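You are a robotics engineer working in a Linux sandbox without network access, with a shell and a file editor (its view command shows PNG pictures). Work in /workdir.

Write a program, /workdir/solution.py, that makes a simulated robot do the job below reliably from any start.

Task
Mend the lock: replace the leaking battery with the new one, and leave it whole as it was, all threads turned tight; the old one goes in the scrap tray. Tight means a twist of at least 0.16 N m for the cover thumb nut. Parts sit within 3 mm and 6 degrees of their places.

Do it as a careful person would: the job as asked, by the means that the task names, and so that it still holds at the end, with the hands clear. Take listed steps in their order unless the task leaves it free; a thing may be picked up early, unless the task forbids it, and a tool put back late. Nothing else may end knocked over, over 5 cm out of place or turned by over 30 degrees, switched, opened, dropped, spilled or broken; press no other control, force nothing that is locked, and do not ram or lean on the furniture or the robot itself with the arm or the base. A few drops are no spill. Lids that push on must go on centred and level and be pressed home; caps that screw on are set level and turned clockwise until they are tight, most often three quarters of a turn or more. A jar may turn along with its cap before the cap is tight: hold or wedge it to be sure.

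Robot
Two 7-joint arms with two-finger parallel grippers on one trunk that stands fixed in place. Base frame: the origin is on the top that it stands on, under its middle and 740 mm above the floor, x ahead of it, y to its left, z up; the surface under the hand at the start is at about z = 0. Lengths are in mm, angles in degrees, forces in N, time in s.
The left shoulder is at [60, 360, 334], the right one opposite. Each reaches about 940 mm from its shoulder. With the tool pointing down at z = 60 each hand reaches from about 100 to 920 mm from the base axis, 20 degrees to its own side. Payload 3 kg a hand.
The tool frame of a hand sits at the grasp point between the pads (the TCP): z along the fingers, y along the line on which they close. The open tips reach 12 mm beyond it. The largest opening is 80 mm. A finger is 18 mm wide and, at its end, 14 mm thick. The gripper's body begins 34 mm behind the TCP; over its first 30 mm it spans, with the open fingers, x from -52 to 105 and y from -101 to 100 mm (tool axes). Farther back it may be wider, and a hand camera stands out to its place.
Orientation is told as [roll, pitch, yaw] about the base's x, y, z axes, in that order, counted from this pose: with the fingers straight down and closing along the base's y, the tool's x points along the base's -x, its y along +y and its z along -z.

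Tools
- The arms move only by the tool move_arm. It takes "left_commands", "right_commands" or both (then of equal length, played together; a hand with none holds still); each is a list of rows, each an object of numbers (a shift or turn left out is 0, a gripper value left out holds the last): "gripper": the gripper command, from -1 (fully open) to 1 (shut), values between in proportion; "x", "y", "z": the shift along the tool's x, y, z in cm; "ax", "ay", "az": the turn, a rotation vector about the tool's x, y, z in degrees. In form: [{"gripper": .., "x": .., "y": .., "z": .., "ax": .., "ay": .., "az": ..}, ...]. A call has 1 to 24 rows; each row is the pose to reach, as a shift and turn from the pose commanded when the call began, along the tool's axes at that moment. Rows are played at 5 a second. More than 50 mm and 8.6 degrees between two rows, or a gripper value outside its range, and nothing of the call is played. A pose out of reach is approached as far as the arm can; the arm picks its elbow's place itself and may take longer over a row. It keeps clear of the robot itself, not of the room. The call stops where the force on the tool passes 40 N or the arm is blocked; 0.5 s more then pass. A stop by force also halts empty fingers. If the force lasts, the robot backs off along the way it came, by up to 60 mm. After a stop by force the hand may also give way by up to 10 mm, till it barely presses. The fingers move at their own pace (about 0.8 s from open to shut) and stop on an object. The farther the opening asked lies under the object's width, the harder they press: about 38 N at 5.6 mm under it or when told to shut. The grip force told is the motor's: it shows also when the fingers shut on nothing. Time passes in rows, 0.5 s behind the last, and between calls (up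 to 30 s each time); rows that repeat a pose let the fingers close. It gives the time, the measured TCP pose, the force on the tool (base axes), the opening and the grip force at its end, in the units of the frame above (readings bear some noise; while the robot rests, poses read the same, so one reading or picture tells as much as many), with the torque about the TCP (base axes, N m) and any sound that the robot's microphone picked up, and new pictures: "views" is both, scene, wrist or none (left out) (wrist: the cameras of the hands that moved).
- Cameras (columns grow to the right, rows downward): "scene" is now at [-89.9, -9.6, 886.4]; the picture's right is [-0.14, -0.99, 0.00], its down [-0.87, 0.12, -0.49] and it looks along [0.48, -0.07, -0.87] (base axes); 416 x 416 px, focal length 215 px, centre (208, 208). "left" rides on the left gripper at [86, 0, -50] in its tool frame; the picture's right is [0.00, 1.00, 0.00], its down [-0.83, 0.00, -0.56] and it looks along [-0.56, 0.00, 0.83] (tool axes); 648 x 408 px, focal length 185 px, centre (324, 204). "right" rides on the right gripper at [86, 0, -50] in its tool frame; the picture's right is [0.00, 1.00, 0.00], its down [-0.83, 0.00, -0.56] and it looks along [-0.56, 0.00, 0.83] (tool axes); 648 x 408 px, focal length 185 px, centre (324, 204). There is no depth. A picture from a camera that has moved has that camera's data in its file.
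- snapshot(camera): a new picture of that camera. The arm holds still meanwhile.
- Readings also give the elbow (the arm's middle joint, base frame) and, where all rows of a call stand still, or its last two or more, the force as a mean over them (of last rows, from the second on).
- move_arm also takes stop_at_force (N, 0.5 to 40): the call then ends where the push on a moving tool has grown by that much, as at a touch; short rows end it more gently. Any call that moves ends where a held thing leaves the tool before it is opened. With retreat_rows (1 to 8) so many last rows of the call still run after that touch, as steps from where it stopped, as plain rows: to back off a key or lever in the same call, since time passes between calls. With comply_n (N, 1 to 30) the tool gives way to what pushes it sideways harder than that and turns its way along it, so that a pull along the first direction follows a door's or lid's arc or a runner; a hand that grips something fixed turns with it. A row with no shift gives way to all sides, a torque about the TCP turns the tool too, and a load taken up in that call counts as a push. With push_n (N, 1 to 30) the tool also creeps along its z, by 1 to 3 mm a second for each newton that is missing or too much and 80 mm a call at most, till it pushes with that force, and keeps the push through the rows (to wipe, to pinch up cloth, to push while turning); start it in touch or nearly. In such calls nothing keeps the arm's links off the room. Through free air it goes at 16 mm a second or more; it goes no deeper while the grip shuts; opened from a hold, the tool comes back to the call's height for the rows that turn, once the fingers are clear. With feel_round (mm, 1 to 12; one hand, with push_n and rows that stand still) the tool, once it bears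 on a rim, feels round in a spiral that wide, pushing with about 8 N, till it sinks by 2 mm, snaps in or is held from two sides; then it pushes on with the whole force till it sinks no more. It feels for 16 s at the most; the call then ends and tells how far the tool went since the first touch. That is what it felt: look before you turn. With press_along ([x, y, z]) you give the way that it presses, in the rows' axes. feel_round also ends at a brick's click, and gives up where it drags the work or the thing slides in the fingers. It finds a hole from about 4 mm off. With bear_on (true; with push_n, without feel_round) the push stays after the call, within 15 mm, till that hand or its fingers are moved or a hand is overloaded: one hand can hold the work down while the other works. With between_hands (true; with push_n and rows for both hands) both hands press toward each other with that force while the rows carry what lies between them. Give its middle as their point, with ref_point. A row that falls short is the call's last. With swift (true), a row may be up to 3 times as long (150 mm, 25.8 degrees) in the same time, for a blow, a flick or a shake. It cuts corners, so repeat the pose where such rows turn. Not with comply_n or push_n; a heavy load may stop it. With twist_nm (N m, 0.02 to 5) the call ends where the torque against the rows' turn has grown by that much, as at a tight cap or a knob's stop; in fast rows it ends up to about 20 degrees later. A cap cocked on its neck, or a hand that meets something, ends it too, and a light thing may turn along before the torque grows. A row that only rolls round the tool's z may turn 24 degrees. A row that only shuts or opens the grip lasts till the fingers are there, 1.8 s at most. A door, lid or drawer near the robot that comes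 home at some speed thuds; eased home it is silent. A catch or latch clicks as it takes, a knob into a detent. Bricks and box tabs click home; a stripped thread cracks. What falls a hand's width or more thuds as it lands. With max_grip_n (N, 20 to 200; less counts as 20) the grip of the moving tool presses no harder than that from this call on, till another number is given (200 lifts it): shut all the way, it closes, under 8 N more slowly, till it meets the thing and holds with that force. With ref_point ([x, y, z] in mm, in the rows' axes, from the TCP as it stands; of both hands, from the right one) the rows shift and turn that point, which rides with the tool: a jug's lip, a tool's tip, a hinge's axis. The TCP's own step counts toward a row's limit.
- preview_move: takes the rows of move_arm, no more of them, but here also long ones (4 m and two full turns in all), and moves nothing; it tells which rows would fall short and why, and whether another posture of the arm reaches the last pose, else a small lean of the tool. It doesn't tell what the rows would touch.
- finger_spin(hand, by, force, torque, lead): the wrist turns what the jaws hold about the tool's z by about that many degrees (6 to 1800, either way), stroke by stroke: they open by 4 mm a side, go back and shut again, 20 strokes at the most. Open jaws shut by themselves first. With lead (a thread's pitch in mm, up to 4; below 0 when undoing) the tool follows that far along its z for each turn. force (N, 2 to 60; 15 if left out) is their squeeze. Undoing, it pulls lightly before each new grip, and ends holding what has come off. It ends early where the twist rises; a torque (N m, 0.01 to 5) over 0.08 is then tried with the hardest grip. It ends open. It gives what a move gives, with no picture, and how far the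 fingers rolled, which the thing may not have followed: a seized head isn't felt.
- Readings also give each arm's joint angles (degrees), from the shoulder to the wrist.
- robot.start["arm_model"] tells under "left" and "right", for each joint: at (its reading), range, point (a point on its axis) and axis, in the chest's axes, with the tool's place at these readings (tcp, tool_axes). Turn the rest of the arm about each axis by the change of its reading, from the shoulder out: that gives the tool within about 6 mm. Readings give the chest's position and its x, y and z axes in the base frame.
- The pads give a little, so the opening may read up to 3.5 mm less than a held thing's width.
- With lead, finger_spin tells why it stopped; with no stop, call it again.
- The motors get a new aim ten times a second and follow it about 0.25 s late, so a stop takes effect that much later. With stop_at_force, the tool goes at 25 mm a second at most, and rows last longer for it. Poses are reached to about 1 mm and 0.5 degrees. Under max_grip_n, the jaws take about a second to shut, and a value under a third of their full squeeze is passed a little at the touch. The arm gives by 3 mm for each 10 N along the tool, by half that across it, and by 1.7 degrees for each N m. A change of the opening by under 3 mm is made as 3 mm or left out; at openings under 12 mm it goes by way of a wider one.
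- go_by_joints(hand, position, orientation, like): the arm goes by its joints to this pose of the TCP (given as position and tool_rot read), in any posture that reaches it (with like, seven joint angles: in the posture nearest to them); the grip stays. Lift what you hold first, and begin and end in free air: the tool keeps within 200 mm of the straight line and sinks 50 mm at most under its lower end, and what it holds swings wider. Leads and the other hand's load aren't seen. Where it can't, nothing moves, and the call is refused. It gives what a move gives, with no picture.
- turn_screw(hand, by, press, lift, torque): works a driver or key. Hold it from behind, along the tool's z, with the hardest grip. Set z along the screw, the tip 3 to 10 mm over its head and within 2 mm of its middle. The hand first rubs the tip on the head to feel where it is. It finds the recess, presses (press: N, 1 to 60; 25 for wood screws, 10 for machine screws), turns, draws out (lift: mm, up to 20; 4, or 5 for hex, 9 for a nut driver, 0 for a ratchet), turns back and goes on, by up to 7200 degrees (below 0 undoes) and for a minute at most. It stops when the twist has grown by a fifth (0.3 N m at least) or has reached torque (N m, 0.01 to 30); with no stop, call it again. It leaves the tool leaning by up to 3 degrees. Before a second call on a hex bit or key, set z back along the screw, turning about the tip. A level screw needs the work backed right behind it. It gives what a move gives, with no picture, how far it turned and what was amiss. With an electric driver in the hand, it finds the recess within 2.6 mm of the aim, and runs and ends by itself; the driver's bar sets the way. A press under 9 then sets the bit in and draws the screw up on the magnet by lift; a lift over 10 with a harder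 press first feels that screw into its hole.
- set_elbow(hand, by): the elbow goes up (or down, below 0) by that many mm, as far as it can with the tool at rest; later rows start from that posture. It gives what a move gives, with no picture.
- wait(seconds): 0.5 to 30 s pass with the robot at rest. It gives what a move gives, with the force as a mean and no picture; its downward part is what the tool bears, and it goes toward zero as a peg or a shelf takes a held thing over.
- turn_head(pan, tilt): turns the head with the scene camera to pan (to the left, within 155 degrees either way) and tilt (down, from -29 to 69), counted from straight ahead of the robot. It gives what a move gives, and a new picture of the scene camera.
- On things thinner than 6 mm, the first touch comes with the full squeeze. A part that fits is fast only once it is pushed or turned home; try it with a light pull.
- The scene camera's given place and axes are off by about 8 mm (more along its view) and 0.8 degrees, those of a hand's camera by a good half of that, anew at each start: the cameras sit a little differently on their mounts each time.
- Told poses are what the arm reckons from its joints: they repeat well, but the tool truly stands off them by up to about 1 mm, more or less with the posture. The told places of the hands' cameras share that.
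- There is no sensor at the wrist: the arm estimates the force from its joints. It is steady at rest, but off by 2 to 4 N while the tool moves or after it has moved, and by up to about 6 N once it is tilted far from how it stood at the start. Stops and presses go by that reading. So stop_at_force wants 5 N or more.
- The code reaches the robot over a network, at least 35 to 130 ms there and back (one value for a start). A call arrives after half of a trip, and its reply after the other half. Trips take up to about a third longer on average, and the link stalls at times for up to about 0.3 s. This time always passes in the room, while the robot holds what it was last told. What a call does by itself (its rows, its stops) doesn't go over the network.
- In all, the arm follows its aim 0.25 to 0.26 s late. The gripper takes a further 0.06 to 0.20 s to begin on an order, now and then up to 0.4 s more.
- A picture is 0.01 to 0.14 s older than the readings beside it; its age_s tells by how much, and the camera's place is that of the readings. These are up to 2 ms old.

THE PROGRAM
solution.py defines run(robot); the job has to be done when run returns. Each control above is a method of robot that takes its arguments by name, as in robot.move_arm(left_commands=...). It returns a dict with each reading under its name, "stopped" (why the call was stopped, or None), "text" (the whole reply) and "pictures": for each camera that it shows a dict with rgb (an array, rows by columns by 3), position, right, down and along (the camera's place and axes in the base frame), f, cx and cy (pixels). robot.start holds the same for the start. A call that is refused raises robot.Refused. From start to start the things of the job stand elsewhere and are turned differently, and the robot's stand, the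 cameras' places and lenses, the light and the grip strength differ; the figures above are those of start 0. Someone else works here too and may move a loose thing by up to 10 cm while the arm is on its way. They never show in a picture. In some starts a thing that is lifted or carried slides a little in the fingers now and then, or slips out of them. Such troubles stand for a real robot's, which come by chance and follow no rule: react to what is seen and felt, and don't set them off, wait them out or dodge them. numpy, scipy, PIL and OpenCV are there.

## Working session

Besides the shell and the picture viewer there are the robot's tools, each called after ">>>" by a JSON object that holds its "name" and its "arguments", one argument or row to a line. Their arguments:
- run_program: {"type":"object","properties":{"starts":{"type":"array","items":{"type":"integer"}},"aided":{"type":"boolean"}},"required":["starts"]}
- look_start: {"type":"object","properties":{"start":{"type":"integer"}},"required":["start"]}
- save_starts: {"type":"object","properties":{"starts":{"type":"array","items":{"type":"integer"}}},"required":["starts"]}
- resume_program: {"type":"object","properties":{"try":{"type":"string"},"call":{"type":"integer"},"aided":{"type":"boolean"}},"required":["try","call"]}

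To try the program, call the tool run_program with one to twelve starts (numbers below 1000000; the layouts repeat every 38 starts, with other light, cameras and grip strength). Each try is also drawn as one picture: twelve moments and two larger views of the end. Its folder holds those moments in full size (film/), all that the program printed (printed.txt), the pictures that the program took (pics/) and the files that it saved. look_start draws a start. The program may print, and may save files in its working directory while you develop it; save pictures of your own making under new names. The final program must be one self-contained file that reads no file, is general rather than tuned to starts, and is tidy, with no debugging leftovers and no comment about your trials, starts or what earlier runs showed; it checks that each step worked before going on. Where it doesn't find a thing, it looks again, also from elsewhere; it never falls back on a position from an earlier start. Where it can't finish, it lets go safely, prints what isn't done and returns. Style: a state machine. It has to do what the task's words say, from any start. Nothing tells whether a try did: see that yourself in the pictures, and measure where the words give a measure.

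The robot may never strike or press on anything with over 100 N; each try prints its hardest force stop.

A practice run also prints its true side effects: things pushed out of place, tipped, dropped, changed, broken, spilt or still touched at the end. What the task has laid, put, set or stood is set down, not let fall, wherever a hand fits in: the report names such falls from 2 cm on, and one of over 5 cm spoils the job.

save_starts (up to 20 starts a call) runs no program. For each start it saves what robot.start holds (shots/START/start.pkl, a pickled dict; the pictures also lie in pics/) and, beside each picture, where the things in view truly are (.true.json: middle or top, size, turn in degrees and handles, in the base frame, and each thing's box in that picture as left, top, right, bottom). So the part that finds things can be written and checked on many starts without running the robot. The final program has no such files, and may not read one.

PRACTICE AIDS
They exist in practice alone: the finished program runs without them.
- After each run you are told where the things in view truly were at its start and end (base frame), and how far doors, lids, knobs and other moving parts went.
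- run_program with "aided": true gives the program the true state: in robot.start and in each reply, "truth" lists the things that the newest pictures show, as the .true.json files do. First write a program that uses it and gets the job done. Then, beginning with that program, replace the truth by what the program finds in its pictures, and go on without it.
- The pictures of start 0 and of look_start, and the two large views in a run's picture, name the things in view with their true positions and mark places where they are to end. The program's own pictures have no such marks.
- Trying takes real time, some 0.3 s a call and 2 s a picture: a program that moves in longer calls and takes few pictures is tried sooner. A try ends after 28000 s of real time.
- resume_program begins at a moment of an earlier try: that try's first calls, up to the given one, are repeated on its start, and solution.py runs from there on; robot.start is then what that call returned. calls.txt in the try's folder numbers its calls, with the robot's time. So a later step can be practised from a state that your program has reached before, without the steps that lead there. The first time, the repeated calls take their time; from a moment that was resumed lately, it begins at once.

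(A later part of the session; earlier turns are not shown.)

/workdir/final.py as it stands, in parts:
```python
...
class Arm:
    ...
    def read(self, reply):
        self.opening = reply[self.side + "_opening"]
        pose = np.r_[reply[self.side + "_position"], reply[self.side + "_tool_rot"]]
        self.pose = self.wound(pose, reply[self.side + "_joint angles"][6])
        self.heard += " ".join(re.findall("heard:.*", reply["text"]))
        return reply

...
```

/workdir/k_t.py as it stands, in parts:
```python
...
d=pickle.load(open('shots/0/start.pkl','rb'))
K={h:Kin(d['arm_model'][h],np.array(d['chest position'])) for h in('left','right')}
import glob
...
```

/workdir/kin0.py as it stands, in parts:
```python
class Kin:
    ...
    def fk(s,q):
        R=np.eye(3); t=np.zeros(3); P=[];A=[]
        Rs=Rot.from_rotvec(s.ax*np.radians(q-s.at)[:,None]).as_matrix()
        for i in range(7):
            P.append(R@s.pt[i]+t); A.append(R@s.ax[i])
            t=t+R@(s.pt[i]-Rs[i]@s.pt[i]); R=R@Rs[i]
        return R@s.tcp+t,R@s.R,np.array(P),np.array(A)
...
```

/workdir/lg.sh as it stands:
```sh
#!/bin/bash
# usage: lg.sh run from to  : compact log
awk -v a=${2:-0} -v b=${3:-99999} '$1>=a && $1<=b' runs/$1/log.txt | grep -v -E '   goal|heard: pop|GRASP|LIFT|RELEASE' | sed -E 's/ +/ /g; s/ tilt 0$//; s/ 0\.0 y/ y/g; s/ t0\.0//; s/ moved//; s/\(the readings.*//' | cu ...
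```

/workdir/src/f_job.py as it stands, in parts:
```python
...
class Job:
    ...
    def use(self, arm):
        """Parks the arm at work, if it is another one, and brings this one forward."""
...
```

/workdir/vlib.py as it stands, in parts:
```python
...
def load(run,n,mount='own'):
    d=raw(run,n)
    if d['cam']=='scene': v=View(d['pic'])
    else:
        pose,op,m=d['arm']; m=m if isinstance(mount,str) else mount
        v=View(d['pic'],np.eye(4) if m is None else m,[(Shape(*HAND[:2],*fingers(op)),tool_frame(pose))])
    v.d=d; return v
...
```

View /workdir/runs/019_start0/film.png

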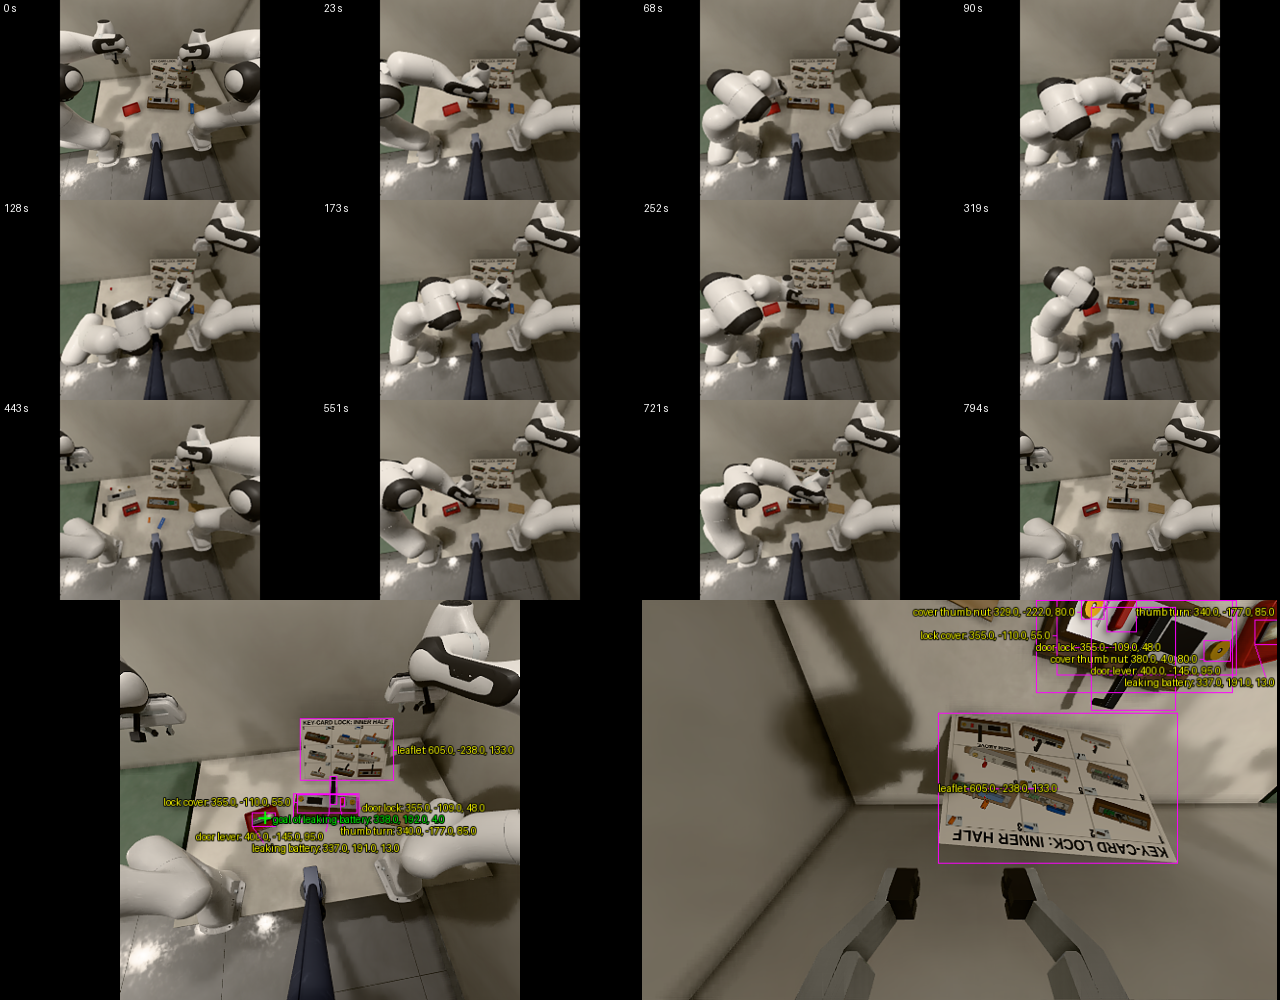

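```bash
cd /workdir; ls runs/019_start0 | grep -v pkl; ./lg.sh 019_start0 330 800
```

```text
calls.txt
film
film.png
full.txt
log.txt
pics
printed.txt
solution.py
 331.1 #175 held p29 0.96 d -0.6 0.1 a-0.0 op 49.3 ERR 0.5 -0.3 0.1 y-0.4
 332.8 #176 LAY clamp l
 337.4 #180 held p30 0.95 d -0.3 -0.3 a1.4 op 49.3 ERR -0.7 0.0 0.2 y-0.4
 340.8 #182 touch z14.0
 343.4 #185 refit p31 clamp 1.00/0.93 (0.6 0.6 y0.3) ERR 0.1 0.4 y-0.1
 343.4 #185 REACH old battery l
 346.0 #189 refit p32 lock 1.00/0.90 (-0.1 -0.1 y-0.0) ERR -0.2 -0.2 y0.5
 346.0 #189 refit p32 old battery 0.83/0.48 (0.6 -0.1 y-0.1) ERR 0.5 0.2 -0.0 y0.4
 351.5 #193 held p33 0.68 d -1.2 0.9 a-0.3 op 29.5 ERR 0.1 -0.3 1.2 y0.6
 353.3 #194 DISCARD old battery l
 357.7 #198 refit p34 scrap tray 0.77/1.00 (-1.0 -0.2 y0.0) ERR 0.9 -0.2 y0.7
 357.7 #198 held p34 0.74 d -1.5 1.1 a-0.6 op 29.5 ERR 0.2 -0.3 1.8 y-0.1
 362.3 #200 touch z20.1
 366.5 #204 refit p35 scrap tray 0.89/0.87 (0.1 0.1 y-0.1) ERR 0.8 -0.4 y0.7
 366.5 #204 refit p35 old battery 0.82/0.52 (0.3 0.3 y0.0) ERR 0.4 0.2 1.3 y-0.2
 376.9 #208 FIND lock r
 390.0 #220 calib p38 3 (355.2 -109.3 y-102.4) ERR 0.5 -0.7 y0.6 tilt 0 mount [-1.2 -4.1 4.5] 2.2s
 390.0 #220 settle lock table ERR 0.5 -0.7 y0.6
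 390.0 #220 FIND new battery r
 404.6 #232 recog p41 3 new battery (262.9 -369.0 6.9 y165.1 t2.7) 0.91 5.2s
 404.6 #232 settle new battery loose ERR -0.8 -1.2 -1.1 y0.1
 404.6 #232 REACH new battery r
 404.6 #241 grip [ 0. 0.2 19.3 -0.4 30. -1.5]
 413.4 #244 refit p42 new battery 0.95/0.92 (0.1 1.9 -0.1 y-0.0) ERR -0.7 0.6 -1.1 y0.1
 418.8 #248 held p43 0.92 d 0.5 -0.9 a-0.3 op 29.7 ERR -1.0 1.1 -1.0 y-0.5
 420.3 #249 LAY new battery r
 429.1 #257 held p44 0.95 d 1.1 -0.5 a-0.8 op 29.7 ERR -0.5 0.5 0.1 y-0.9 tilt 2
 432.8 #259 touch z18.8
 435.4 #262 refit p45 new battery 0.84/0.77 (0.2 2.0 y1.3) ERR -0.4 1.9 y0.4
 448.9 #270 REACH new battery l
 457.6 #275 refit p46 new battery 0.91/0.89 (0.7 -0.8 y-0.2) ERR 0.3 1.1 y0.1
 462.9 #279 held p47 0.93 d 0.4 -0.1 a-0.5 op 29.5 ERR 0.4 0.5 -0.2 y-0.2
 464.4 #280 SEAT new battery l
 472.6 #287 refit p48 lock 0.97/0.75 (-0.4 0.8 y-0.1) ERR 0.1 0.1 y0.5
 472.6 #287 held p48 0.94 d -0.4 -0.2 a-0.4 op 29.5 ERR 0.4 0.3 -0.1 y-0.1 tilt 1
 476.5 #289 touch z58.0
 476.5 #289 FASTEN new battery l
 479.0 #292 refit p49 lock 0.91/0.91 (0.1 -0.0 y0.0) ERR 0.2 0.0 y0.5
 479.0 #292 refit p49 new battery 0.99/0.91 (1.2 0.1 y0.2) ERR 1.4 0.5 -0.0 y0.8
 479.0 #292 REACH clamp l
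 481.9 #296 refit p50 clamp 1.00/0.92 (0.1 -0.1 y-0.1) ERR 0.2 0.3 y-0.2
 487.4 #300 held p51 1.00 d 0.3 -0.5 a2.6 op 49.3 ERR 0.6 -0.4 -0.3 y-0.1
 488.9 #301 SEAT clamp l
 492.6 #305 refit p52 lock 0.93/0.77 (0.5 -0.4 y-0.0) ERR 0.7 -0.3 y0.5
 492.6 #305 held p52 0.99 d 1.1 -1.0 a1.1 op 49.3 ERR 0.9 -0.2 -0.9 y-0.1
 496.3 #307 touch z71.7
 496.3 #307 FASTEN clamp l
 498.9 #310 refit p53 lock 0.94/0.78 (0.2 -0.0 y0.0) ERR 0.9 -0.4 y0.5
 498.9 #310 refit p53 clamp 1.00/0.78 (-0.3 0.6 y0.1) ERR 0.6 0.1 -0.0 y-0.3
 498.9 #310 REACH cover l
 504.5 #316 refit p54 cover 0.97/1.00 (0.2 0.2 y-0.0) ERR 0.5 -0.4 y0.7
 510.2 #320 held p55 1.00 d -0.1 -0.3 a0.2 op 57.9 ERR 0.5 -0.9 -0.1 y0.5
 511.5 #321 SEAT cover l
 518.4 #327 refit p56 lock 0.00/0.00 (0.0 0.0 y-0.0) ERR 0.9 -0.4 y0.5
 518.4 #327 held p56 0.97 d 0.1 -0.3 a0.2 op 57.9 ERR 0.1 -0.3 0.8 y0.6
 523.4 #329 touch z68.2
 523.4 #329 FASTEN cover l
 526.0 #332 refit p57 lock 0.96/0.96 (0.1 -0.1 y-0.0) ERR 1.0 -0.4 y0.5
 526.0 #332 refit p57 cover 1.00/0.99 (0.3 0.7 y0.1) ERR 0.3 0.1 y0.6
 526.0 #332 REACH near nut l
 530.0 #336 refit p58 near nut 1.00/0.77 (-0.4 -0.4 y-0.0) ERR 0.3 0.3 y-21.8
 535.1 #340 held p59 1.00 d -0.0 -0.5 a-0.1 op 22.4 ERR 0.0 -0.2 -0.0 y22.2 tilt 1
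 536.4 #341 SEAT near nut l
 540.2 #345 refit p60 lock 0.79/0.86 (0.3 0.4 y-0.0) ERR 1.3 -0.0 y0.5
 540.2 #345 held p60 1.00 d -0.4 -0.2 a-0.6 op 22.4 ERR 0.7 0.1 -0.1 y-22.4 tilt 1
 544.4 #348 touch z92.9
 544.4 #348 FASTEN near nut l
 544.4 #350 range 225
 622.4 #389 refit p61 lock 0.86/0.84 (-0.8 -0.5 y0.3) ERR 0.3 0.4 y0.8
 622.4 #389 refit p61 near nut 0.89/0.71 (-0.2 0.3 y-0.0) ERR -0.3 0.0 -0.0 y10.8
 622.4 #389 REACH far nut l
 626.2 #393 refit p62 far nut 1.00/0.84 (0.2 -0.2 y0.0) ERR 0.2 0.5 y22.5
 631.1 #397 held p63 0.95 d -0.0 -0.4 a0.6 op 22.4 ERR 0.4 0.3 -0.1 y22.5
 632.5 #398 SEAT far nut l
 639.5 #403 refit p64 lock 0.97/0.77 (-0.5 -0.9 y-0.0) ERR -0.2 -0.5 y0.8
 639.5 #403 held p64 0.97 d -1.0 0.5 a0.1 op 22.4 ERR 0.4 0.1 0.2 y-22.1
 642.8 #405 touch z93.5
 642.8 #405 FASTEN far nut l
 642.8 #407 range 225
 721.2 #446 refit p65 lock 0.90/0.76 (-0.1 -0.2 y-0.1) ERR -0.2 -0.6 y0.6
 721.2 #446 refit p65 far nut 0.92/0.75 (-0.0 -0.1 y0.0) ERR 0.4 -0.3 -0.0 y12.6
 721.2 #446 REACH thumb turn l
 726.9 #450 refit p66 thumb turn 1.00/1.00 (-0.2 0.5 y-1.2) ERR -0.7 0.2 y-0.6
 732.1 #454 held p67 0.92 d 0.3 0.1 a0.8 op 12.3 ERR 0.3 -0.2 y-0.7
 733.6 #455 SEAT thumb turn l
 741.5 #460 refit p68 lock 0.69/0.77 (0.3 -0.5 y-0.0) ERR 0.0 -1.2 y0.6
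 741.5 #460 held p68 0.90 d 1.4 -0.4 a-0.6 op 12.3 ERR -0.6 -0.9 -0.4 y-0.3
 745.3 #462 touch z91.6
 745.3 #462 FASTEN thumb turn l
 747.6 #463 ! move_arm heard: snap
 750.2 #466 refit p69 lock 0.88/0.89 (-0.1 0.3 y0.0) ERR -0.1 -0.9 y0.6
 750.2 #466 refit p69 thumb turn 1.00/1.00 (0.4 0.3 y1.0) ERR 0.7 -0.5 -0.0 y0.6
 750.2 #466 REACH lever l
 759.0 #471 refit p70 lever 0.90/0.74 (-0.5 -0.2 y-0.0) ERR -0.0 0.1 y0.4
 764.0 #475 held p71 0.91 d 0.1 -0.0 a0.5 op 22.7 ERR -0.2 -0.3 -0.1 y0.3
 765.6 #476 SEAT lever l
 773.8 #481 refit p72 lock 0.83/0.89 (0.3 0.3 y0.0) ERR 0.2 -0.6 y0.6
 773.8 #481 held p72 0.90 d 0.9 -0.6 a0.2 op 22.7 ERR 0.6 -0.5 y0.6
 778.2 #483 touch z101.2
 778.2 #483 FASTEN lever l
 780.6 #484 ! move_arm heard: snap
 783.2 #487 refit p73 lock 0.90/0.84 (-0.3 -0.1 y-0.0) ERR -0.1 -0.7 y0.6
 783.2 #487 refit p73 lever 0.90/0.49 (0.4 0.5 y0.1) ERR 1.3 -0.2 -0.0 y0.7
```

```bash
cd /workdir && awk '$1>=366 && $1<=389' runs/019_start0/full.txt | cut -c1-170 | awk '{print}' | sed -E 's/\[[^][]*,[^][]*,[^][]*,[^][]*,[^][]*,[^][]*,[^][]*\]//' | head -30; sed -n 380,383p runs/019_start0/calls.txt | cut -c1-300; grep -n "Nut\|nut" old/*.py 2>/dev/null | head -5; ls old
```

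```text
366 601.1 move_arm {} 1 [[380.0, 4.5, 87.6], [0.3, 0.4, -24.9], [-1.2, 5.0, 2.6], 22.7, 29.8, ] 
367 601.9 move_arm {} 1 [[380.0, 4.5, 87.6], [0.2, 0.4, -40.0], [-0.7, 5.7, 2.6], 22.7, 30.0, ] 
368 602.7 move_arm {} 1 [[380.0, 4.4, 87.5], [0.1, 0.3, -55.0], [-1.7, 4.7, 3.0], 22.7, 30.2, ] 
369 603.5 move_arm {} 1 [[380.0, 4.4, 87.5], [0.0, 0.4, -69.8], [-1.7, 4.1, 1.1], 22.7, 29.8, ] 
370 604.2 move_arm {} 1 [[379.9, 4.4, 87.4], [-0.2, 0.4, -85.0], [-2.1, 1.7, 2.1], 22.7, 30.5, ] 
371 605.0 move_arm {} 1 [[379.9, 4.4, 87.4], [-0.2, 0.3, -100.2], [-2.6, 1.9, 1.5], 22.7, 30.1, ] 
372 605.8 move_arm {} 1 [[379.9, 4.4, 87.4], [-0.3, 0.0, -115.2], [-2.2, 0.7, 0.2], 22.7, 30.0, ] 
373 606.6 move_arm {} 1 [[379.8, 4.4, 87.3], [-0.3, 0.0, -129.9], [-1.2, 1.8, -0.3], 22.7, 30.1, ] 
374 607.4 move_arm {} 1 [[379.8, 4.4, 87.3], [-0.3, 0.0, -145.1], [-2.2, 1.5, -0.5], 22.7, 29.9, ] 
375 608.1 move_arm {} 1 [[379.7, 4.4, 87.3], [-0.4, 0.0, -160.2], [-0.6, 4.9, 0.6], 22.7, 29.9, ] 
376 609.0 move_arm {} 1 [[379.7, 4.5, 87.2], [-0.3, -0.2, -175.2], [-0.9, 5.3, 0.3], 22.7, 29.8, ] 
377 609.8 move_arm {} 1 [[379.7, 4.5, 87.2], [-0.3, -0.3, 169.8], [-1.1, 5.1, 0.3], 22.7, 30.2, ] 
378 610.6 move_arm {} 1 [[379.7, 4.5, 87.2], [-0.2, -0.2, 155.0], [-2.3, 5.2, 0.8], 22.7, 29.7, ] 
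379 613.8 move_arm {} 12 [[381.0, 3.2, 87.5], [-0.1, -0.2, 20.2], [1.0, 0.5, -0.4], 31.7, 0.1, ] 
380 615.1 move_arm {} 1 [[380.1, 4.8, 87.3], [0.2, -0.1, 20.0], [-1.0, 6.4, -0.5], 22.7, 30.4, ] 
381 615.9 move_arm {} 1 [[380.1, 4.7, 87.3], [0.3, 0.0, 5.1], [-1.8, 6.2, -0.9], 22.7, 30.5, ] 
382 616.7 move_arm {} 1 [[380.1, 4.7, 87.3], [0.2, 0.1, -10.1], [-1.5, 5.3, -0.3], 22.7, 30.3, ] 
383 617.5 move_arm {} 1 [[380.1, 4.6, 87.2], [0.3, 0.3, -24.8], [-1.7, 5.0, -0.6], 22.7, 29.8, ] 
384 618.2 move_arm {} 1 [[380.2, 4.5, 87.2], [0.2, 0.5, -39.5], [-0.8, 4.4, -0.6], 22.7, 30.3, ] 
385 619.0 move_arm {} 1 [[380.9, 3.4, 87.2], [0.0, 0.1, -54.7], [-0.2, 1.9, -1.0], 23.5, 33.4, ] 
386 619.8 move_arm {} 1 [[380.9, 2.7, 87.7], [0.1, 0.0, -70.1], [-0.5, -1.1, -0.2], 24.2, 35.9, ] 
387 620.8 move_arm {} 1 [[381.0, 2.7, 87.7], [0.1, 0.0, -70.1], [0.4, -0.8, -0.2], 38.1, 0.1, ] 
388 622.4 move_arm {} 5 [[380.2, 2.9, 157.6], [0.0, 0.0, -70.1], [0.8, -1.3, -0.2], 38.1, 0.0, ] 
389 622.4 snapshot {'camera': 'left'} 0 [None, None, None, None, None, None] taken
380 615.1 s move_arm
381 615.9 s move_arm
382 616.7 s move_arm
383 617.5 s move_arm
old/e10.py:47:    go(raised(N,150),opening=36); r=snap(A,'n0'); print([x for x in r['truth'] if 'nut' in x['name']])
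old/e11.py:51:        go(at(l,0,150)); go(at(l,k*1.5,105)); snap(A,'n%d2'%k); A.move(at(l,k*1.5,85),speed=3,stop_at_force=6); sh('nut on'); t(snap(A,'n%d3'%k),'nut')
old/e11.py:68:        go(raised(A.aim,150),opening=36); r=snap(A,'n%d4'%k); print([x for x in r['truth'] if 'nut' in x['name']]); t(r,'door lock')
old/e12.py:8:    def nut():
old/e12.py:9:        r=robot.snapshot(camera='left'); n=[t for t in r['truth'] if 'nut' in t['name']]
a_motion.py
e1.py
e10.py
e11.py
e12.py
e13.py
e2.py
e3.py
e4.py
e5.py
e6.py
e7.py
e8.py
e9.py
lib0.py
old_a_motion.py
x_dev.py
```

```bash
cd /workdir && grep -n "TROUBLE" runs/019_start7/log.txt | head -3; W=170 ./lg.sh 019_start7 560 660 | head -40
```

```text
169: 612.4 #369    TROUBLE the left arm stopped: out of reach
173: 615.4 #373    TROUBLE the left arm stopped: out of reach
177: 618.5 #377    TROUBLE the left arm stopped: out of reach
 560.0 #333 FEEL [175.9, -85.5, 71.8]
 560.0 #333 FASTEN clamp l
 562.8 #336 refit p53 lock 0.96/0.88 (-1.7 -0.0 y0.0) ERR 0.7 -0.1 y-0.1
 562.8 #336 refit p53 clamp 1.00/0.85 (-0.3 0.6 y0.1) ERR -0.5 -0.3 -0.0 y0.0
 562.8 #336 REACH cover l
 567.7 #340 refit p54 cover 0.99/0.95 (0.0 -0.2 y0.0) ERR -0.1 0.5 y0.1
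 573.7 #344 held p55 1.00 d -0.4 0.4 a0.1 op 58.0 ERR -0.4 0.4 0.2 y0.0
 575.3 #345 SEAT cover l
 584.2 #351 refit p56 lock 0.00/0.00 (0.0 0.0 y-0.0) ERR 0.7 -0.1 y-0.1
 584.2 #351 held p56 1.00 d -0.0 -0.1 a0.0 op 58.0 ERR -0.1 -0.3 -0.3 y0.1
 589.3 #353 touch z68.0
 589.3 #353 FASTEN cover l
 592.2 #356 refit p57 lock 0.91/0.95 (0.2 0.0 y-0.0) ERR 0.9 -0.0 y-0.1
 592.2 #356 refit p57 cover 1.00/0.92 (0.0 0.0 y0.3) ERR -0.0 -0.2 -0.0 y0.2
 592.2 #356 REACH near nut l
 597.9 #360 refit p58 near nut 1.00/0.86 (0.5 0.4 y-0.0) ERR -0.0 0.2 y-4.1
 603.3 #364 held p59 0.92 d 0.5 -0.5 a0.5 op 24.2 ERR -0.2 0.1 y-4.9
 604.8 #365 SEAT near nut l
 612.4 #369 ! move_arm left hand out of reach, approached as far as the arm can: row 10 (row 10: joint 1 at its end (1 is at the shoulder); short by 4.0 mm and 0.0 degree
 612.4 #369 TROUBLE the left arm stopped: out of reach
 612.4 #369 RECOVER near nut l
 613.5 #370 LAY near nut l
 615.4 #373 ! move_arm left hand out of reach, approached as far as the arm can: row 1 (row 1: joint 1 at its end (1 is at the shoulder); short by 4.0 mm and 0.0 degrees)
 615.4 #373 TROUBLE the left arm stopped: out of reach
 615.4 #373 RECOVER near nut l
 616.5 #374 LAY near nut l
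 618.5 #377 ! move_arm left hand out of reach, approached as far as the arm can: row 1 (row 1: joint 1 at its end (1 is at the shoulder); short by 4.0 mm and 0.0 degrees)
 618.5 #377 TROUBLE the left arm stopped: out of reach
 618.5 #377 RECOVER near nut l
 619.6 #378 LAY near nut l
 627.8 #384 held p60 0.82 d 0.1 -0.2 a0.2 op 24.2 ERR -0.2 0.2 -0.3 y-4.1
 631.2 #386 touch z13.4
 633.9 #389 refit p61 near nut 1.00/0.87 (0.0 -0.2 y0.0) ERR 0.3 0.5 y-4.1
 633.9 #389 FIND lock l
 640.3 #393 ! move_arm left hand out of reach, approached as far as the arm can: row 7 (row 7: joint 1 at its end (1 is at the shoulder); short by 9.0 mm and 2.0 degrees)
 640.3 #393 TROUBLE the left arm stopped: out of reach
 640.3 #393 RECOVER near nut l
 643.4 #396 ! move_arm left hand out of reach, approached as far as the arm can: row 1 (row 1: joint 1 at its end (1 is at the shoulder); short by 7.0 mm and 0.0 degrees)
 643.4 #396 TROUBLE the left arm stopped: out of reach
 643.4 #396 RECOVER near nut l
```

```bash
cd /workdir && short(){ sed -E 's/\.[0-9]+([],])/\1/g' | cut -c1-${2:-330}; }; awk '$1>=360 && $1<=400' runs/019_start7/full.txt | grep -v snapshot | short x 300
```

```text
361 599.4 move_arm {} 3 [[515, 279, 50], [0, 0, -100], [-0, 0, 0], 36, 0, [27, 21, -14, 143, 17, 17, -103]] 
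362 602.0 move_arm {'stop_at_force': 8.0} 10 [[515, 280, 14], [0, 0, -100], [-1, -0, -0], 36, 0, [25, 27, -11, 141, 22, 12, -107]] 
363 603.3 move_arm {'max_grip_n': 200} 1 [[515, 280, 14], [0, 0, -100], [-1, -0, -0], 24, 29, [25, 27, -11, 141, 22, 12, -107]] 
365 604.8 move_arm {} 2 [[514, 280, 23], [0, 0, -100], [-0, 0, -2], 24, 28, [26, 25, -12, 141, 21, 14, -106]] 
366 604.8 preview_move {} 8 [None, None, None, None, None, None] every row is in reach
367 604.8 preview_move {} 21 [None, None, None, None, None, None] every row is in reach
368 609.6 move_arm {} 13 [[305, 210, 68], [0, 0, -100], [0, -0, -0], 24, 28, [134, 33, -79, 167, 80, 33, -123]] 
369 612.4 move_arm {} 13 [[210, 56, 96], [0, -0, -101], [0, 0, -1], 24, 29, [163, 20, -86, 162, 53, 25, -75]] left hand out of reach, approached as far as the arm can: row 10 (row 10: joint 1 at its end (1 is at the shoulder); short by 4.0 mm and 0.0 degrees)
370 613.5 wait {'seconds': 0.5} 0 [[210, 56, 96], [-0, -0, -101], [0, 0, -1], 24, 28, [163, 20, -86, 162, 54, 25, -75]] 
371 613.5 preview_move {} 8 [None, None, None, None, None, None] left hand would fall short: row 1, 2 (row 1: joint 1 at its end (1 is at the shoulder); short by 118.0 mm and 0.0 degrees; another posture of the arm reaches the last pose)
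372 613.5 preview_move {} 19 [None, None, None, None, None, None] every row is in reach
373 615.4 move_arm {} 20 [[211, 60, 95], [-0, -0, -101], [0, -0, -1], 24, 28, [164, 21, -86, 163, 56, 26, -76]] left hand out of reach, approached as far as the arm can: row 1 (row 1: joint 1 at its end (1 is at the shoulder); short by 4.0 mm and 0.0 degrees)
374 616.5 wait {'seconds': 0.5} 0 [[211, 60, 95], [-0, -0, -101], [0, -0, -1], 24, 29, [163, 21, -86, 163, 56, 26, -76]] 
375 616.5 preview_move {} 8 [None, None, None, None, None, None] left hand would fall short: row 1, 2 (row 1: joint 1 at its end (1 is at the shoulder); short by 118.0 mm and 0.0 degrees; another posture of the arm reaches the last pose)
376 616.5 preview_move {} 19 [None, None, None, None, None, None] every row is in reach
377 618.5 move_arm {} 20 [[212, 65, 94], [-0, -0, -101], [1, -1, -0], 24, 28, [163, 22, -86, 163, 58, 27, -78]] left hand out of reach, approached as far as the arm can: row 1 (row 1: joint 1 at its end (1 is at the shoulder); short by 4.0 mm and 0.0 degrees)
378 619.6 wait {'seconds': 0.5} 0 [[212, 64, 94], [-0, -0, -101], [1, -1, -0], 24, 28, [163, 22, -86, 163, 58, 27, -78]] 
379 619.6 preview_move {} 8 [None, None, None, None, None, None] left hand would fall short: row 1, 2 (row 1: joint 1 at its end (1 is at the shoulder); short by 119.0 mm and 0.0 degrees; another posture of the arm reaches the last pose)
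380 619.6 preview_move {} 19 [None, None, None, None, None, None] left hand would fall short: row 9 (row 9: joint 4 at its end (1 is at the shoulder); short by 3.0 mm and 0.0 degrees; another posture of the arm reaches the last pose)
381 619.6 preview_move {} 17 [None, None, None, None, None, None] every row is in reach
382 624.4 move_arm {} 14 [[363, 208, 162], [-0, -0, -101], [-1, -0, -2], 24, 29, [148, 34, -111, 163, 50, 43, -109]] 
383 627.8 move_arm {} 14 [[515, 279, 35], [0, 0, -101], [0, -2, 0], 24, 29, [60, 33, -42, 138, 54, 26, -129]] 
385 629.1 move_arm {} 1 [[515, 279, 35], [0, 0, -101], [0, -2, 0], 24, 29, [60, 33, -42, 138, 54, 26, -129]] 
386 631.2 move_arm {'stop_at_force': 8} 8 [[515, 279, 13], [-0, 0, -101], [-2, -0, -0], 24, 28, [56, 36, -37, 136, 58, 24, -132]] stopped in row 8 (left hand): the force on the tool changed by as much as was asked; the commanded pose now lies on the row's line, as far along as the tool got
387 632.2 move_arm {} 1 [[515, 279, 13], [-0, 0, -101], [-1, -0, -1], 38, 0, [56, 36, -37, 136, 58, 24, -132]] 
388 633.9 move_arm {} 5 [[515, 279, 83], [-0, 0, -101], [0, -1, -0], 38, 0, [68, 25, -51, 141, 43, 29, -121]] 
390 633.9 preview_move {} 8 [None, None, None, None, None, None] every row is in reach
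391 633.9 preview_move {} 18 [None, None, None, None, None, None] every row is in reach
392 638.1 move_arm {} 14 [[305, 189, 83], [0, 0, -146], [0, -0, -0], 79, 0, [140, 21, -87, 168, 63, 23, -154]] 
393 640.3 move_arm {} 14 [[232, 103, 93], [-0, -0, 174], [-0, -0, -0], 79, 0, [163, 35, -88, 165, 71, 37, -177]] left hand out of reach, approached as far as the arm can: row 7 (row 7: joint 1 at its end (1 is at the shoulder); short by 9.0 mm and 2.0 degrees)
394 641.5 wait {'seconds': 0.5} 0 [[232, 103, 93], [-0, -0, 174], [-0, -0, -0], 79, 0, [163, 35, -88, 165, 71, 37, -177]] 
395 642.3 move_arm {} 1 [[232, 103, 93], [-0, -0, 174], [-0, -0, -0], 79, 0, [163, 35, -88, 165, 71, 37, -177]] 
396 643.4 move_arm {} 4 [[233, 102, 93], [-0, -0, 174], [-0, -1, -0], 79, 0, [163, 35, -88, 165, 71, 37, -177]] left hand out of reach, approached as far as the arm can: row 1 (row 1: joint 1 at its end (1 is at the shoulder); short by 7.0 mm and 0.0 degrees)
397 644.5 wait {'seconds': 0.5} 0 [[233, 103, 93], [-0, -0, 174], [-0, -1, -0], 79, 0, [163, 35, -88, 165, 71, 37, -177]] 
398 645.3 move_arm {} 1 [[233, 103, 93], [-0, -0, 174], [-0, -1, -0], 79, 0, [163, 35, -88, 165, 71, 37, -177]] 
399 646.2 move_arm {} 4 [[233, 103, 94], [-0, -0, 174], [-0, -1, 0], 79, 0, [163, 35, -88, 165, 71, 38, -177]] left hand out of reach, approached as far as the arm can: row 1 (row 1: joint 1 at its end (1 is at the shoulder); short by 7.0 mm and 0.0 degrees)
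400 647.3 wait {'seconds': 0.5} 0 [[233, 103, 94], [-0, -0, 174], [-0, -1, 0], 79, 0, [163, 35, -88, 165, 71, 38, -177]] 
```

```bash
cd /workdir && cat > jl.py <<'E'
import re,ast,glob,numpy as np
def calls(run):
    out=[]
    for l in open(f'/workdir/runs/{run}/full.txt'):
        m=re.match(r'(\d+) (\S+) (\w+) (\{.*\}) (\d+) (\[\[.*\]\]) ?(.*)',l)
        if m:
            v=ast.literal_eval(m[6])
            if v[0]: out.append(dict(n=int(m[1]),t=float(m[2]),name=m[3],kw=m[4],pos=np.array(v[0]),rot=np.array(v[1]),f=v[2],op=v[3],g=v[4],j=np.array(v[5]),text=m[7]))
    return out
E
python3 - <<'E'
exec(open('/workdir/jl.py').read())
import matplotlib; matplotlib.use('Agg'); import matplotlib.pyplot as plt
runs=sorted(glob.glob('/workdir/runs/019_*'))
fig,ax=plt.subplots(4,2,figsize=(14,10))
for a,r in zip(ax.flat,runs):
    c=calls(r.split('/')[-1]); t=[x['t'] for x in c]; J=np.array([x['j'] for x in c]); P=np.array([x['pos'] for x in c])
    a.plot(t,J[:,0],'r',lw=.8); a.plot(t,J[:,2],'b',lw=.8); a.plot(t,J[:,3],'k',lw=.8); a.plot(t,J[:,5],'g',lw=.8); a.set_title(r[-7:]); a.grid()
plt.tight_layout(); plt.savefig('/workdir/v/a.png',dpi=80)
import pickle
s=pickle.load(open('/workdir/shots/0/start.pkl','rb')); m=s['arm_model']['left']; print(m if not isinstance(m,dict) else {k:v for k,v in m.items()})
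E
cat kin0.py | head -60
```

```text
class Kin:
    def __init__(s,m,chest):
        s.at=np.array(m['at']); s.lo,s.hi=np.array(m['range']).T
        s.pt=np.array(m['point'])+chest; s.ax=np.array(m['axis']); s.ax/=np.linalg.norm(s.ax,axis=1)[:,None]
        s.tcp=np.array(m['tcp'])+chest; s.R=np.array(m['tool_axes']).T
    def fk(s,q):
        R=np.eye(3); t=np.zeros(3); P=[];A=[]
        Rs=Rot.from_rotvec(s.ax*np.radians(q-s.at)[:,None]).as_matrix()
        for i in range(7):
            P.append(R@s.pt[i]+t); A.append(R@s.ax[i])
            t=t+R@(s.pt[i]-Rs[i]@s.pt[i]); R=R@Rs[i]
        return R@s.tcp+t,R@s.R,np.array(P),np.array(A)
    def ik(s,p,R,q,it=60,margin=3):
        q=np.array(q,float)
        for k in range(it):
            x,Q,P,A=s.fk(q)
            e=np.r_[(p-x)/300,Rot.from_matrix(R@Q.T).as_rotvec()]
            if np.linalg.norm(e)<1e-3: return q
            J=np.vstack([np.cross(A,x-P).T/300,A.T])
            dq=J.T@np.linalg.solve(J@J.T+1e-3*np.eye(6),e)
            dq*=min(1,0.4/np.abs(dq).max())
            q=np.clip(q+np.degrees(dq),s.lo+margin,s.hi-margin)
        return NoneTraceback (most recent call last):
  File "<stdin>", line 2, in <module>
ModuleNotFoundError: No module named 'matplotlib'
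```

```bash
cd /workdir && python3 - <<'E'
exec(open('/workdir/jl.py').read())
import pickle
s=pickle.load(open('/workdir/shots/0/start.pkl','rb')); m=s['arm_model']['left']; print({k:np.round(v,1).tolist() for k,v in m.items()})
for r in sorted(glob.glob('/workdir/runs/019_*')):
    c=calls(r.split('/')[-1]); last=None; out=[]
    for x in c:
        sg=1 if x['pos'][1]>-999 else -1
        j=x['j']; bad=abs(j[2])>60 or j[3]>163
        if bad and not last: out.append('%d:t%.0f p%s j%s'%(x['n'],x['t'],x['pos'].astype(int).tolist(),j[:6].astype(int).tolist()))
        last=bad
    J=np.array([x['j'] for x in c])
    print(r[-7:],len(out),'frac |J3|>45: %.2f'%np.mean(abs(J[:,2])>45), 'J6 min',J[:,5].min()); print('   ',' | '.join(out[:4]).replace(', ',' '))
E
```

```text
Traceback (most recent call last):
  File "<stdin>", line 3, in <module>
numpy._core._exceptions._UFuncOutputCastingError: Cannot cast ufunc 'multiply' output from dtype('float64') to dtype('bool') with casting rule 'same_kind'
```

```bash
cd /workdir && python3 - <<'E'
exec(open('/workdir/jl.py').read())
import pickle
s=pickle.load(open('/workdir/shots/0/start.pkl','rb')); m=s['arm_model']['left']; print({k:v for k,v in m.items()})
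for r in sorted(glob.glob('/workdir/runs/019_*')):
    c=calls(r.split('/')[-1]); last=None; out=[]
    for x in c:
        j=x['j']; bad=abs(j[2])>60 or j[3]>163
        if bad and not last: out.append('%d:t%.0f p%s j%s'%(x['n'],x['t'],x['pos'].astype(int).tolist(),j[:6].astype(int).tolist()))
        last=bad
    J=np.array([x['j'] for x in c])
    print(r[-7:],len(out),'frac |J3|>45: %.2f'%np.mean(abs(J[:,2])>45), 'J6 min',J[:,5].min()); print('   ',' | '.join(out[:4]).replace(', ',' '))
E
```

```text
{'at': [9.67, 10.36, 4.9, 107.84, -0.98, 61.87, 14.95], 'range': [[-164.0, 164.0], [-99.0, 99.0], [-164.0, 164.0], [6.0, 174.0], [-164.0, 164.0], [-33.0, 179.0], [-209.0, 119.0]], 'point': [[60.0, 360.0, 0.0], [60.0, 360.0, 0.0], [116.0, 350.5, 310.9], [194.5, 329.9, 296.1], [559.6, 233.9, 187.6], [559.6, 233.9, 187.6], [644.6, 211.2, 80.5]], 'axis': [[0.0, 0.0, -1.0], [0.1679, 0.9858, 0.0], [-0.1773, 0.0302, -0.9837], [0.2501, 0.9681, -0.0153], [-0.8518, 0.2275, 0.472], [0.258, 0.9662, -0.0002], [0.0006, 0.0, 1.0]], 'slides': [False, False, False, False, False, False, False], 'tcp': [644.5, 211.2, -19.5], 'tool_axes': [[-1.0, 0.0, 0.0006], [0.0, 1.0, 0.0], [-0.0006, 0.0, -1.0]]}
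_start0 4 frac |J3|>45: 0.38 J6 min 1.6
    21:t33 p[381 259 139] j[-11 -14 33 167 19 26] | 219:t390 p[355 -169 179] j[35 -18 -3 164 -2 33] | 265:t439 p[283 -197 115] j[17 -13 23 170 0 34] | 295:t482 p[213 38 84] j[38 3 24 163 -4 13]
start12 29 frac |J3|>45: 0.55 J6 min -1.5
    21:t33 p[363 217 139] j[4 -13 23 167 12 25] | 53:t81 p[380 169 98] j[-54 14 76 158 -40 23] | 73:t109 p[140 24 98] j[6 -5 75 165 18 16] | 115:t221 p[155 -222 93] j[24 51 60 114 -58 52]
start14 9 frac |J3|>45: 0.38 J6 min 1.4
    21:t33 p[393 371 137] j[8 -12 -12 167 -5 25] | 67:t94 p[338 205 55] j[3 7 19 167 -24 5] | 121:t209 p[319 116 122] j[-1 -8 49 163 15 22] | 129:t229 p[320 115 87] j[-20 4 59 163 -16 14]
start15 11 frac |J3|>45: 0.65 J6 min 7.1
    19:t33 p[374 246 140] j[0 -13 23 167 13 25] | 49:t80 p[393 186 162] j[-96 19 118 158 -30 35] | 210:t390 p[261 -92 215] j[45 -27 8 164 5 42] | 354:t501 p[379 -261 130] j[-48 -32 79 163 57 39]
start24 23 frac |J3|>45: 0.58 J6 min 3.9
    21:t35 p[354 162 139] j[28 -9 5 164 2 25] | 42:t64 p[138 -56 213] j[18 -21 62 148 27 44] | 123:t211 p[119 -98 143] j[17 12 63 144 -21 32] | 143:t243 p[126 -124 158] j[12 18 67 138 -28 38]
start31 6 frac |J3|>45: 0.88 J6 min -1.0
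    20:t34 p[369 232 140] j[3 -13 22 167 12 25] | 204:t378 p[275 -103 214] j[44 -27 5 165 3 41] | 250:t446 p[351 190 85] j[18 0 11 167 0 12] | 263:t466 p[197 -66 77] j[-44 -28 124 143 52 30]
start36 3 frac |J3|>45: 0.48 J6 min 4.2
    18:t28 p[227 -117 179] j[0 20 70 134 -28 42] | 228:t391 p[282 -109 171] j[-12 -44 71 162 57 52] | 320:t509 p[408 295 101] j[-9 -1 20 164 1 17]
_start7 12 frac |J3|>45: 0.47 J6 min 0.2
    21:t35 p[380 260 142] j[0 -13 20 167 10 25] | 54:t86 p[543 323 97] j[-64 37 64 135 -57 41] | 70:t108 p[270 112 58] j[-20 15 54 163 -57 14] | 136:t259 p[411 354 83] j[-32 3 31 164 -8 13]
```

```bash
cd /workdir && cat >> jl.py <<'E'
from scipy.spatial.transform import Rotation as Rot
import pickle
exec(open('/workdir/kin0.py').read())
_s=pickle.load(open('/workdir/shots/0/start.pkl','rb'))
K={k:Kin(_s['arm_model'][k],np.array(_s['chest position'])) for k in ('left','right')}
def side(x): return min(K,key=lambda k:np.linalg.norm(K[k].fk(x['j'])[0]-x['pos']))
def elbow(x): return K[side(x)].fk(x['j'])[2][3]
def show(x): return '%d t%.0f %s %s p%s y%.0f j%s el%s %s'%(x['n'],x['t'],x['name'][:6],side(x)[0],x['pos'].astype(int).tolist(),x['rot'][2],x['j'].astype(int).tolist(),elbow(x).astype(int).tolist(),x['text'][:60])
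E
python3 - <<'E'
exec(open('/workdir/jl.py').read())
for r in sorted(glob.glob('/workdir/runs/019_*')):
    c=calls(r.split('/')[-1]); E=np.array([elbow(x) for x in c]); print(r[-7:],'elbow z pct',np.percentile(E[:,2],[0,5,25,50]).round(), show(c[E[:,2].argmin()]).replace(', ',' '))
c=calls('019_start14')
i=[k for k,x in enumerate(c) if 'blocked' in x['text']][0]
for x in c[i-8:i+4]: print(show(x).replace(', ',' '))
E
grep -n -B12 -A25 "blocked" runs/019_start14/log.txt | head -60 | cut -c1-150 | grep -v "goal\|GRASP\|LIFT"
```

```text
_start0 elbow z pct [443. 493. 544. 585.] 146 t295 move_a l p[604 219 14] y-3 j[-106 -62 121 115 73 51 -31] el[213 93 442] stopped in row 7 (left hand): the force on the tool changed 
start12 elbow z pct [466. 506. 548. 582.] 312 t484 move_a r p[335 85 19] y7 j[100 56 -53 109 65 78 4] el[70 -61 465] stopped in row 9 (right hand): the force on the tool changed
start14 elbow z pct [473. 536. 598. 630.] 246 t424 move_a r p[253 303 23] y94 j[80 50 -8 90 9 39 -26] el[118 -70 472] stopped in row 4 (right hand): the force on the tool changed
start15 elbow z pct [404. 497. 556. 593.] 383 t545 move_a l p[239 -368 20] y-143 j[59 64 23 69 -27 51 -54] el[189 68 404] 
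start24 elbow z pct [454. 567. 606. 627.] 337 t597 move_a l p[250 -297 23] y175 j[50 55 28 87 -33 49 -92] el[220 101 453] 
start31 elbow z pct [495. 500. 547. 579.] 393 t677 move_a l p[300 -194 91] y2 j[-59 -51 121 111 57 52 33] el[-19 87 495] 
start36 elbow z pct [352. 490. 524. 579.] 259 t428 move_a r p[245 -502 25] y-33 j[-106 -81 110 165 95 85 -57] el[223 -78 351] 
_start7 elbow z pct [516. 543. 565. 599.] 303 t522 move_a l p[288 -198 17] y164 j[46 42 20 111 -27 31 -110] el[225 145 515] 
246 t424 move_a r p[253 303 23] y94 j[80 50 -8 90 9 39 -26] el[118 -70 472] stopped in row 4 (right hand): the force on the tool changed
247 t425 move_a r p[253 302 23] y94 j[80 50 -8 90 9 39 -26] el[118 -70 473] 
248 t427 move_a r p[253 302 94] y94 j[81 42 -8 93 8 44 -25] el[114 -92 513] 
252 t431 move_a r p[394 -38 100] y27 j[75 13 -28 144 16 23 4] el[135 -228 623] 
253 t434 move_a r p[384 -286 134] y-42 j[56 -17 -52 167 -30 26 76] el[89 -433 650] 
254 t435 wait r p[383 -285 134] y-42 j[56 -17 -52 167 -30 26 76] el[89 -432 650] 
255 t436 move_a r p[386 -285 135] y-42 j[57 -17 -52 166 -30 26 75] el[90 -432 650] 
258 t440 move_a r p[394 -345 174] y52 j[57 -38 -64 163 -49 46 -15] el[33 -541 604] 
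261 t443 move_a r p[394 -362 139] y77 j[62 -32 -75 163 -54 40 -39] el[59 -533 610] the right forearm leant on something up to 39 N | hardest p
262 t444 wait r p[394 -362 139] y77 j[62 -32 -75 163 -54 40 -39] el[59 -533 610] hardest press of base trunk or arm so far: 39 N
263 t445 move_a r p[394 -362 139] y77 j[62 -32 -75 163 -54 40 -39] el[59 -533 610] hardest press of base trunk or arm so far: 39 N
264 t446 move_a r p[394 -362 159] y77 j[58 -37 -69 163 -52 45 -40] el[38 -543 603] hardest press of base trunk or arm so far: 39 N
100- 405.1 #232    held p40 0.57 d 3.9 -0.6 a-1.7 op 29.4 ERR 0.4 -0.7 0.2 y-0.3 tilt 0
101- 406.9 #233 DISCARD old battery r
102- 416.0 #242    refit p41 scrap tray 0.98/0.98 moved (-0.2 1.9 0.0 y-0.3 t0.0) ERR 0.6 -1.9 0.0 y-0.3 tilt 0
103- 416.0 #242    held p41 0.23 d 0.2 5.5 a-1.2 op 29.4 ERR 1.5 0.2 4.5 y0.0 tilt 0
105- 422.0 #245    touch z23.7
106- 423.5 #246    touch z23.8
107- 423.5 #246 RELEASE old battery r
108- 426.7 #249    refit p42 scrap tray 1.00/0.75 moved (0.4 -0.5 0.0 y-0.1 t0.0) ERR 0.2 -1.4 0.0 y-0.4 tilt 0
109- 426.7 #249    refit p42 old battery 0.47/0.41 moved (0.9 1.4 0.0 y-0.3 t0.0) ERR 3.6 1.8 4.1 y0.2 tilt 0
110- 426.7 #249 FIND new battery r
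111: 442.7 #261    ! move_arm the right forearm leant on something, up to 39 N | hardest press of base, trunk or arm so far: 39 N | stopped in row 6 (
112: 442.7 #261    TROUBLE the right arm stopped: stopped in row 6 (right hand): the arm was blocked (forearm on something outside); the commanded pos
113- 442.7 #261 RECOVER new battery r
114- 453.7 #269 FIND lock l
115- 465.4 #279    recog p47 3 lock (285.9 6.2 0.0 y-107.2 t0.0) 0.94 5.8s
116- 465.4 #279    settle lock table ERR 0.8 0.1 0.0 y-0.2 tilt 0
117- 484.4 #284 FIND new battery r
118- 496.3 #295    recog p50 3 new battery (294.5 -341.3 5.7 y46.1 t11.8) 0.95 5.8s
119- 496.3 #295    settle new battery loose ERR 0.5 -1.6 5.7 y0.1 tilt 11
120- 496.3 #295 REACH new battery r
121- 496.3 #296    grip [  0.   0.  16.   0.   0. 180.]
122- 506.2 #299    refit p51 new battery 1.00/0.95 moved (0.2 -0.2 -0.0 y-0.2 t0.0) ERR 0.7 -1.8 5.7 y-0.1 tilt 11
125- 513.7 #305    held p52 1.00 d 0.5 0.6 a0.2 op 29.4 ERR 0.9 -1.3 5.8 y-0.3 tilt 11
126- 515.3 #306 LAY new battery r
127- 515.3 #308    TROUBLE the right arm can't reach a place for it
128- 515.3 #308 RECOVER new battery r
129- 516.9 #309 LAY new battery r
130- 516.9 #311    TROUBLE the right arm can't reach a place for it
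131- 516.9 #311 RECOVER new battery r
132- 518.4 #312 LAY new battery r
133- 518.4 #314    TROUBLE the right arm can't reach a place for it
134- 518.4 #314 RECOVER new battery r
135- 519.9 #315 LAY new battery r
136- 519.9 #317    TROUBLE the right arm can't reach a place for it
137- 519.9 #317 RECOVER new battery r
```

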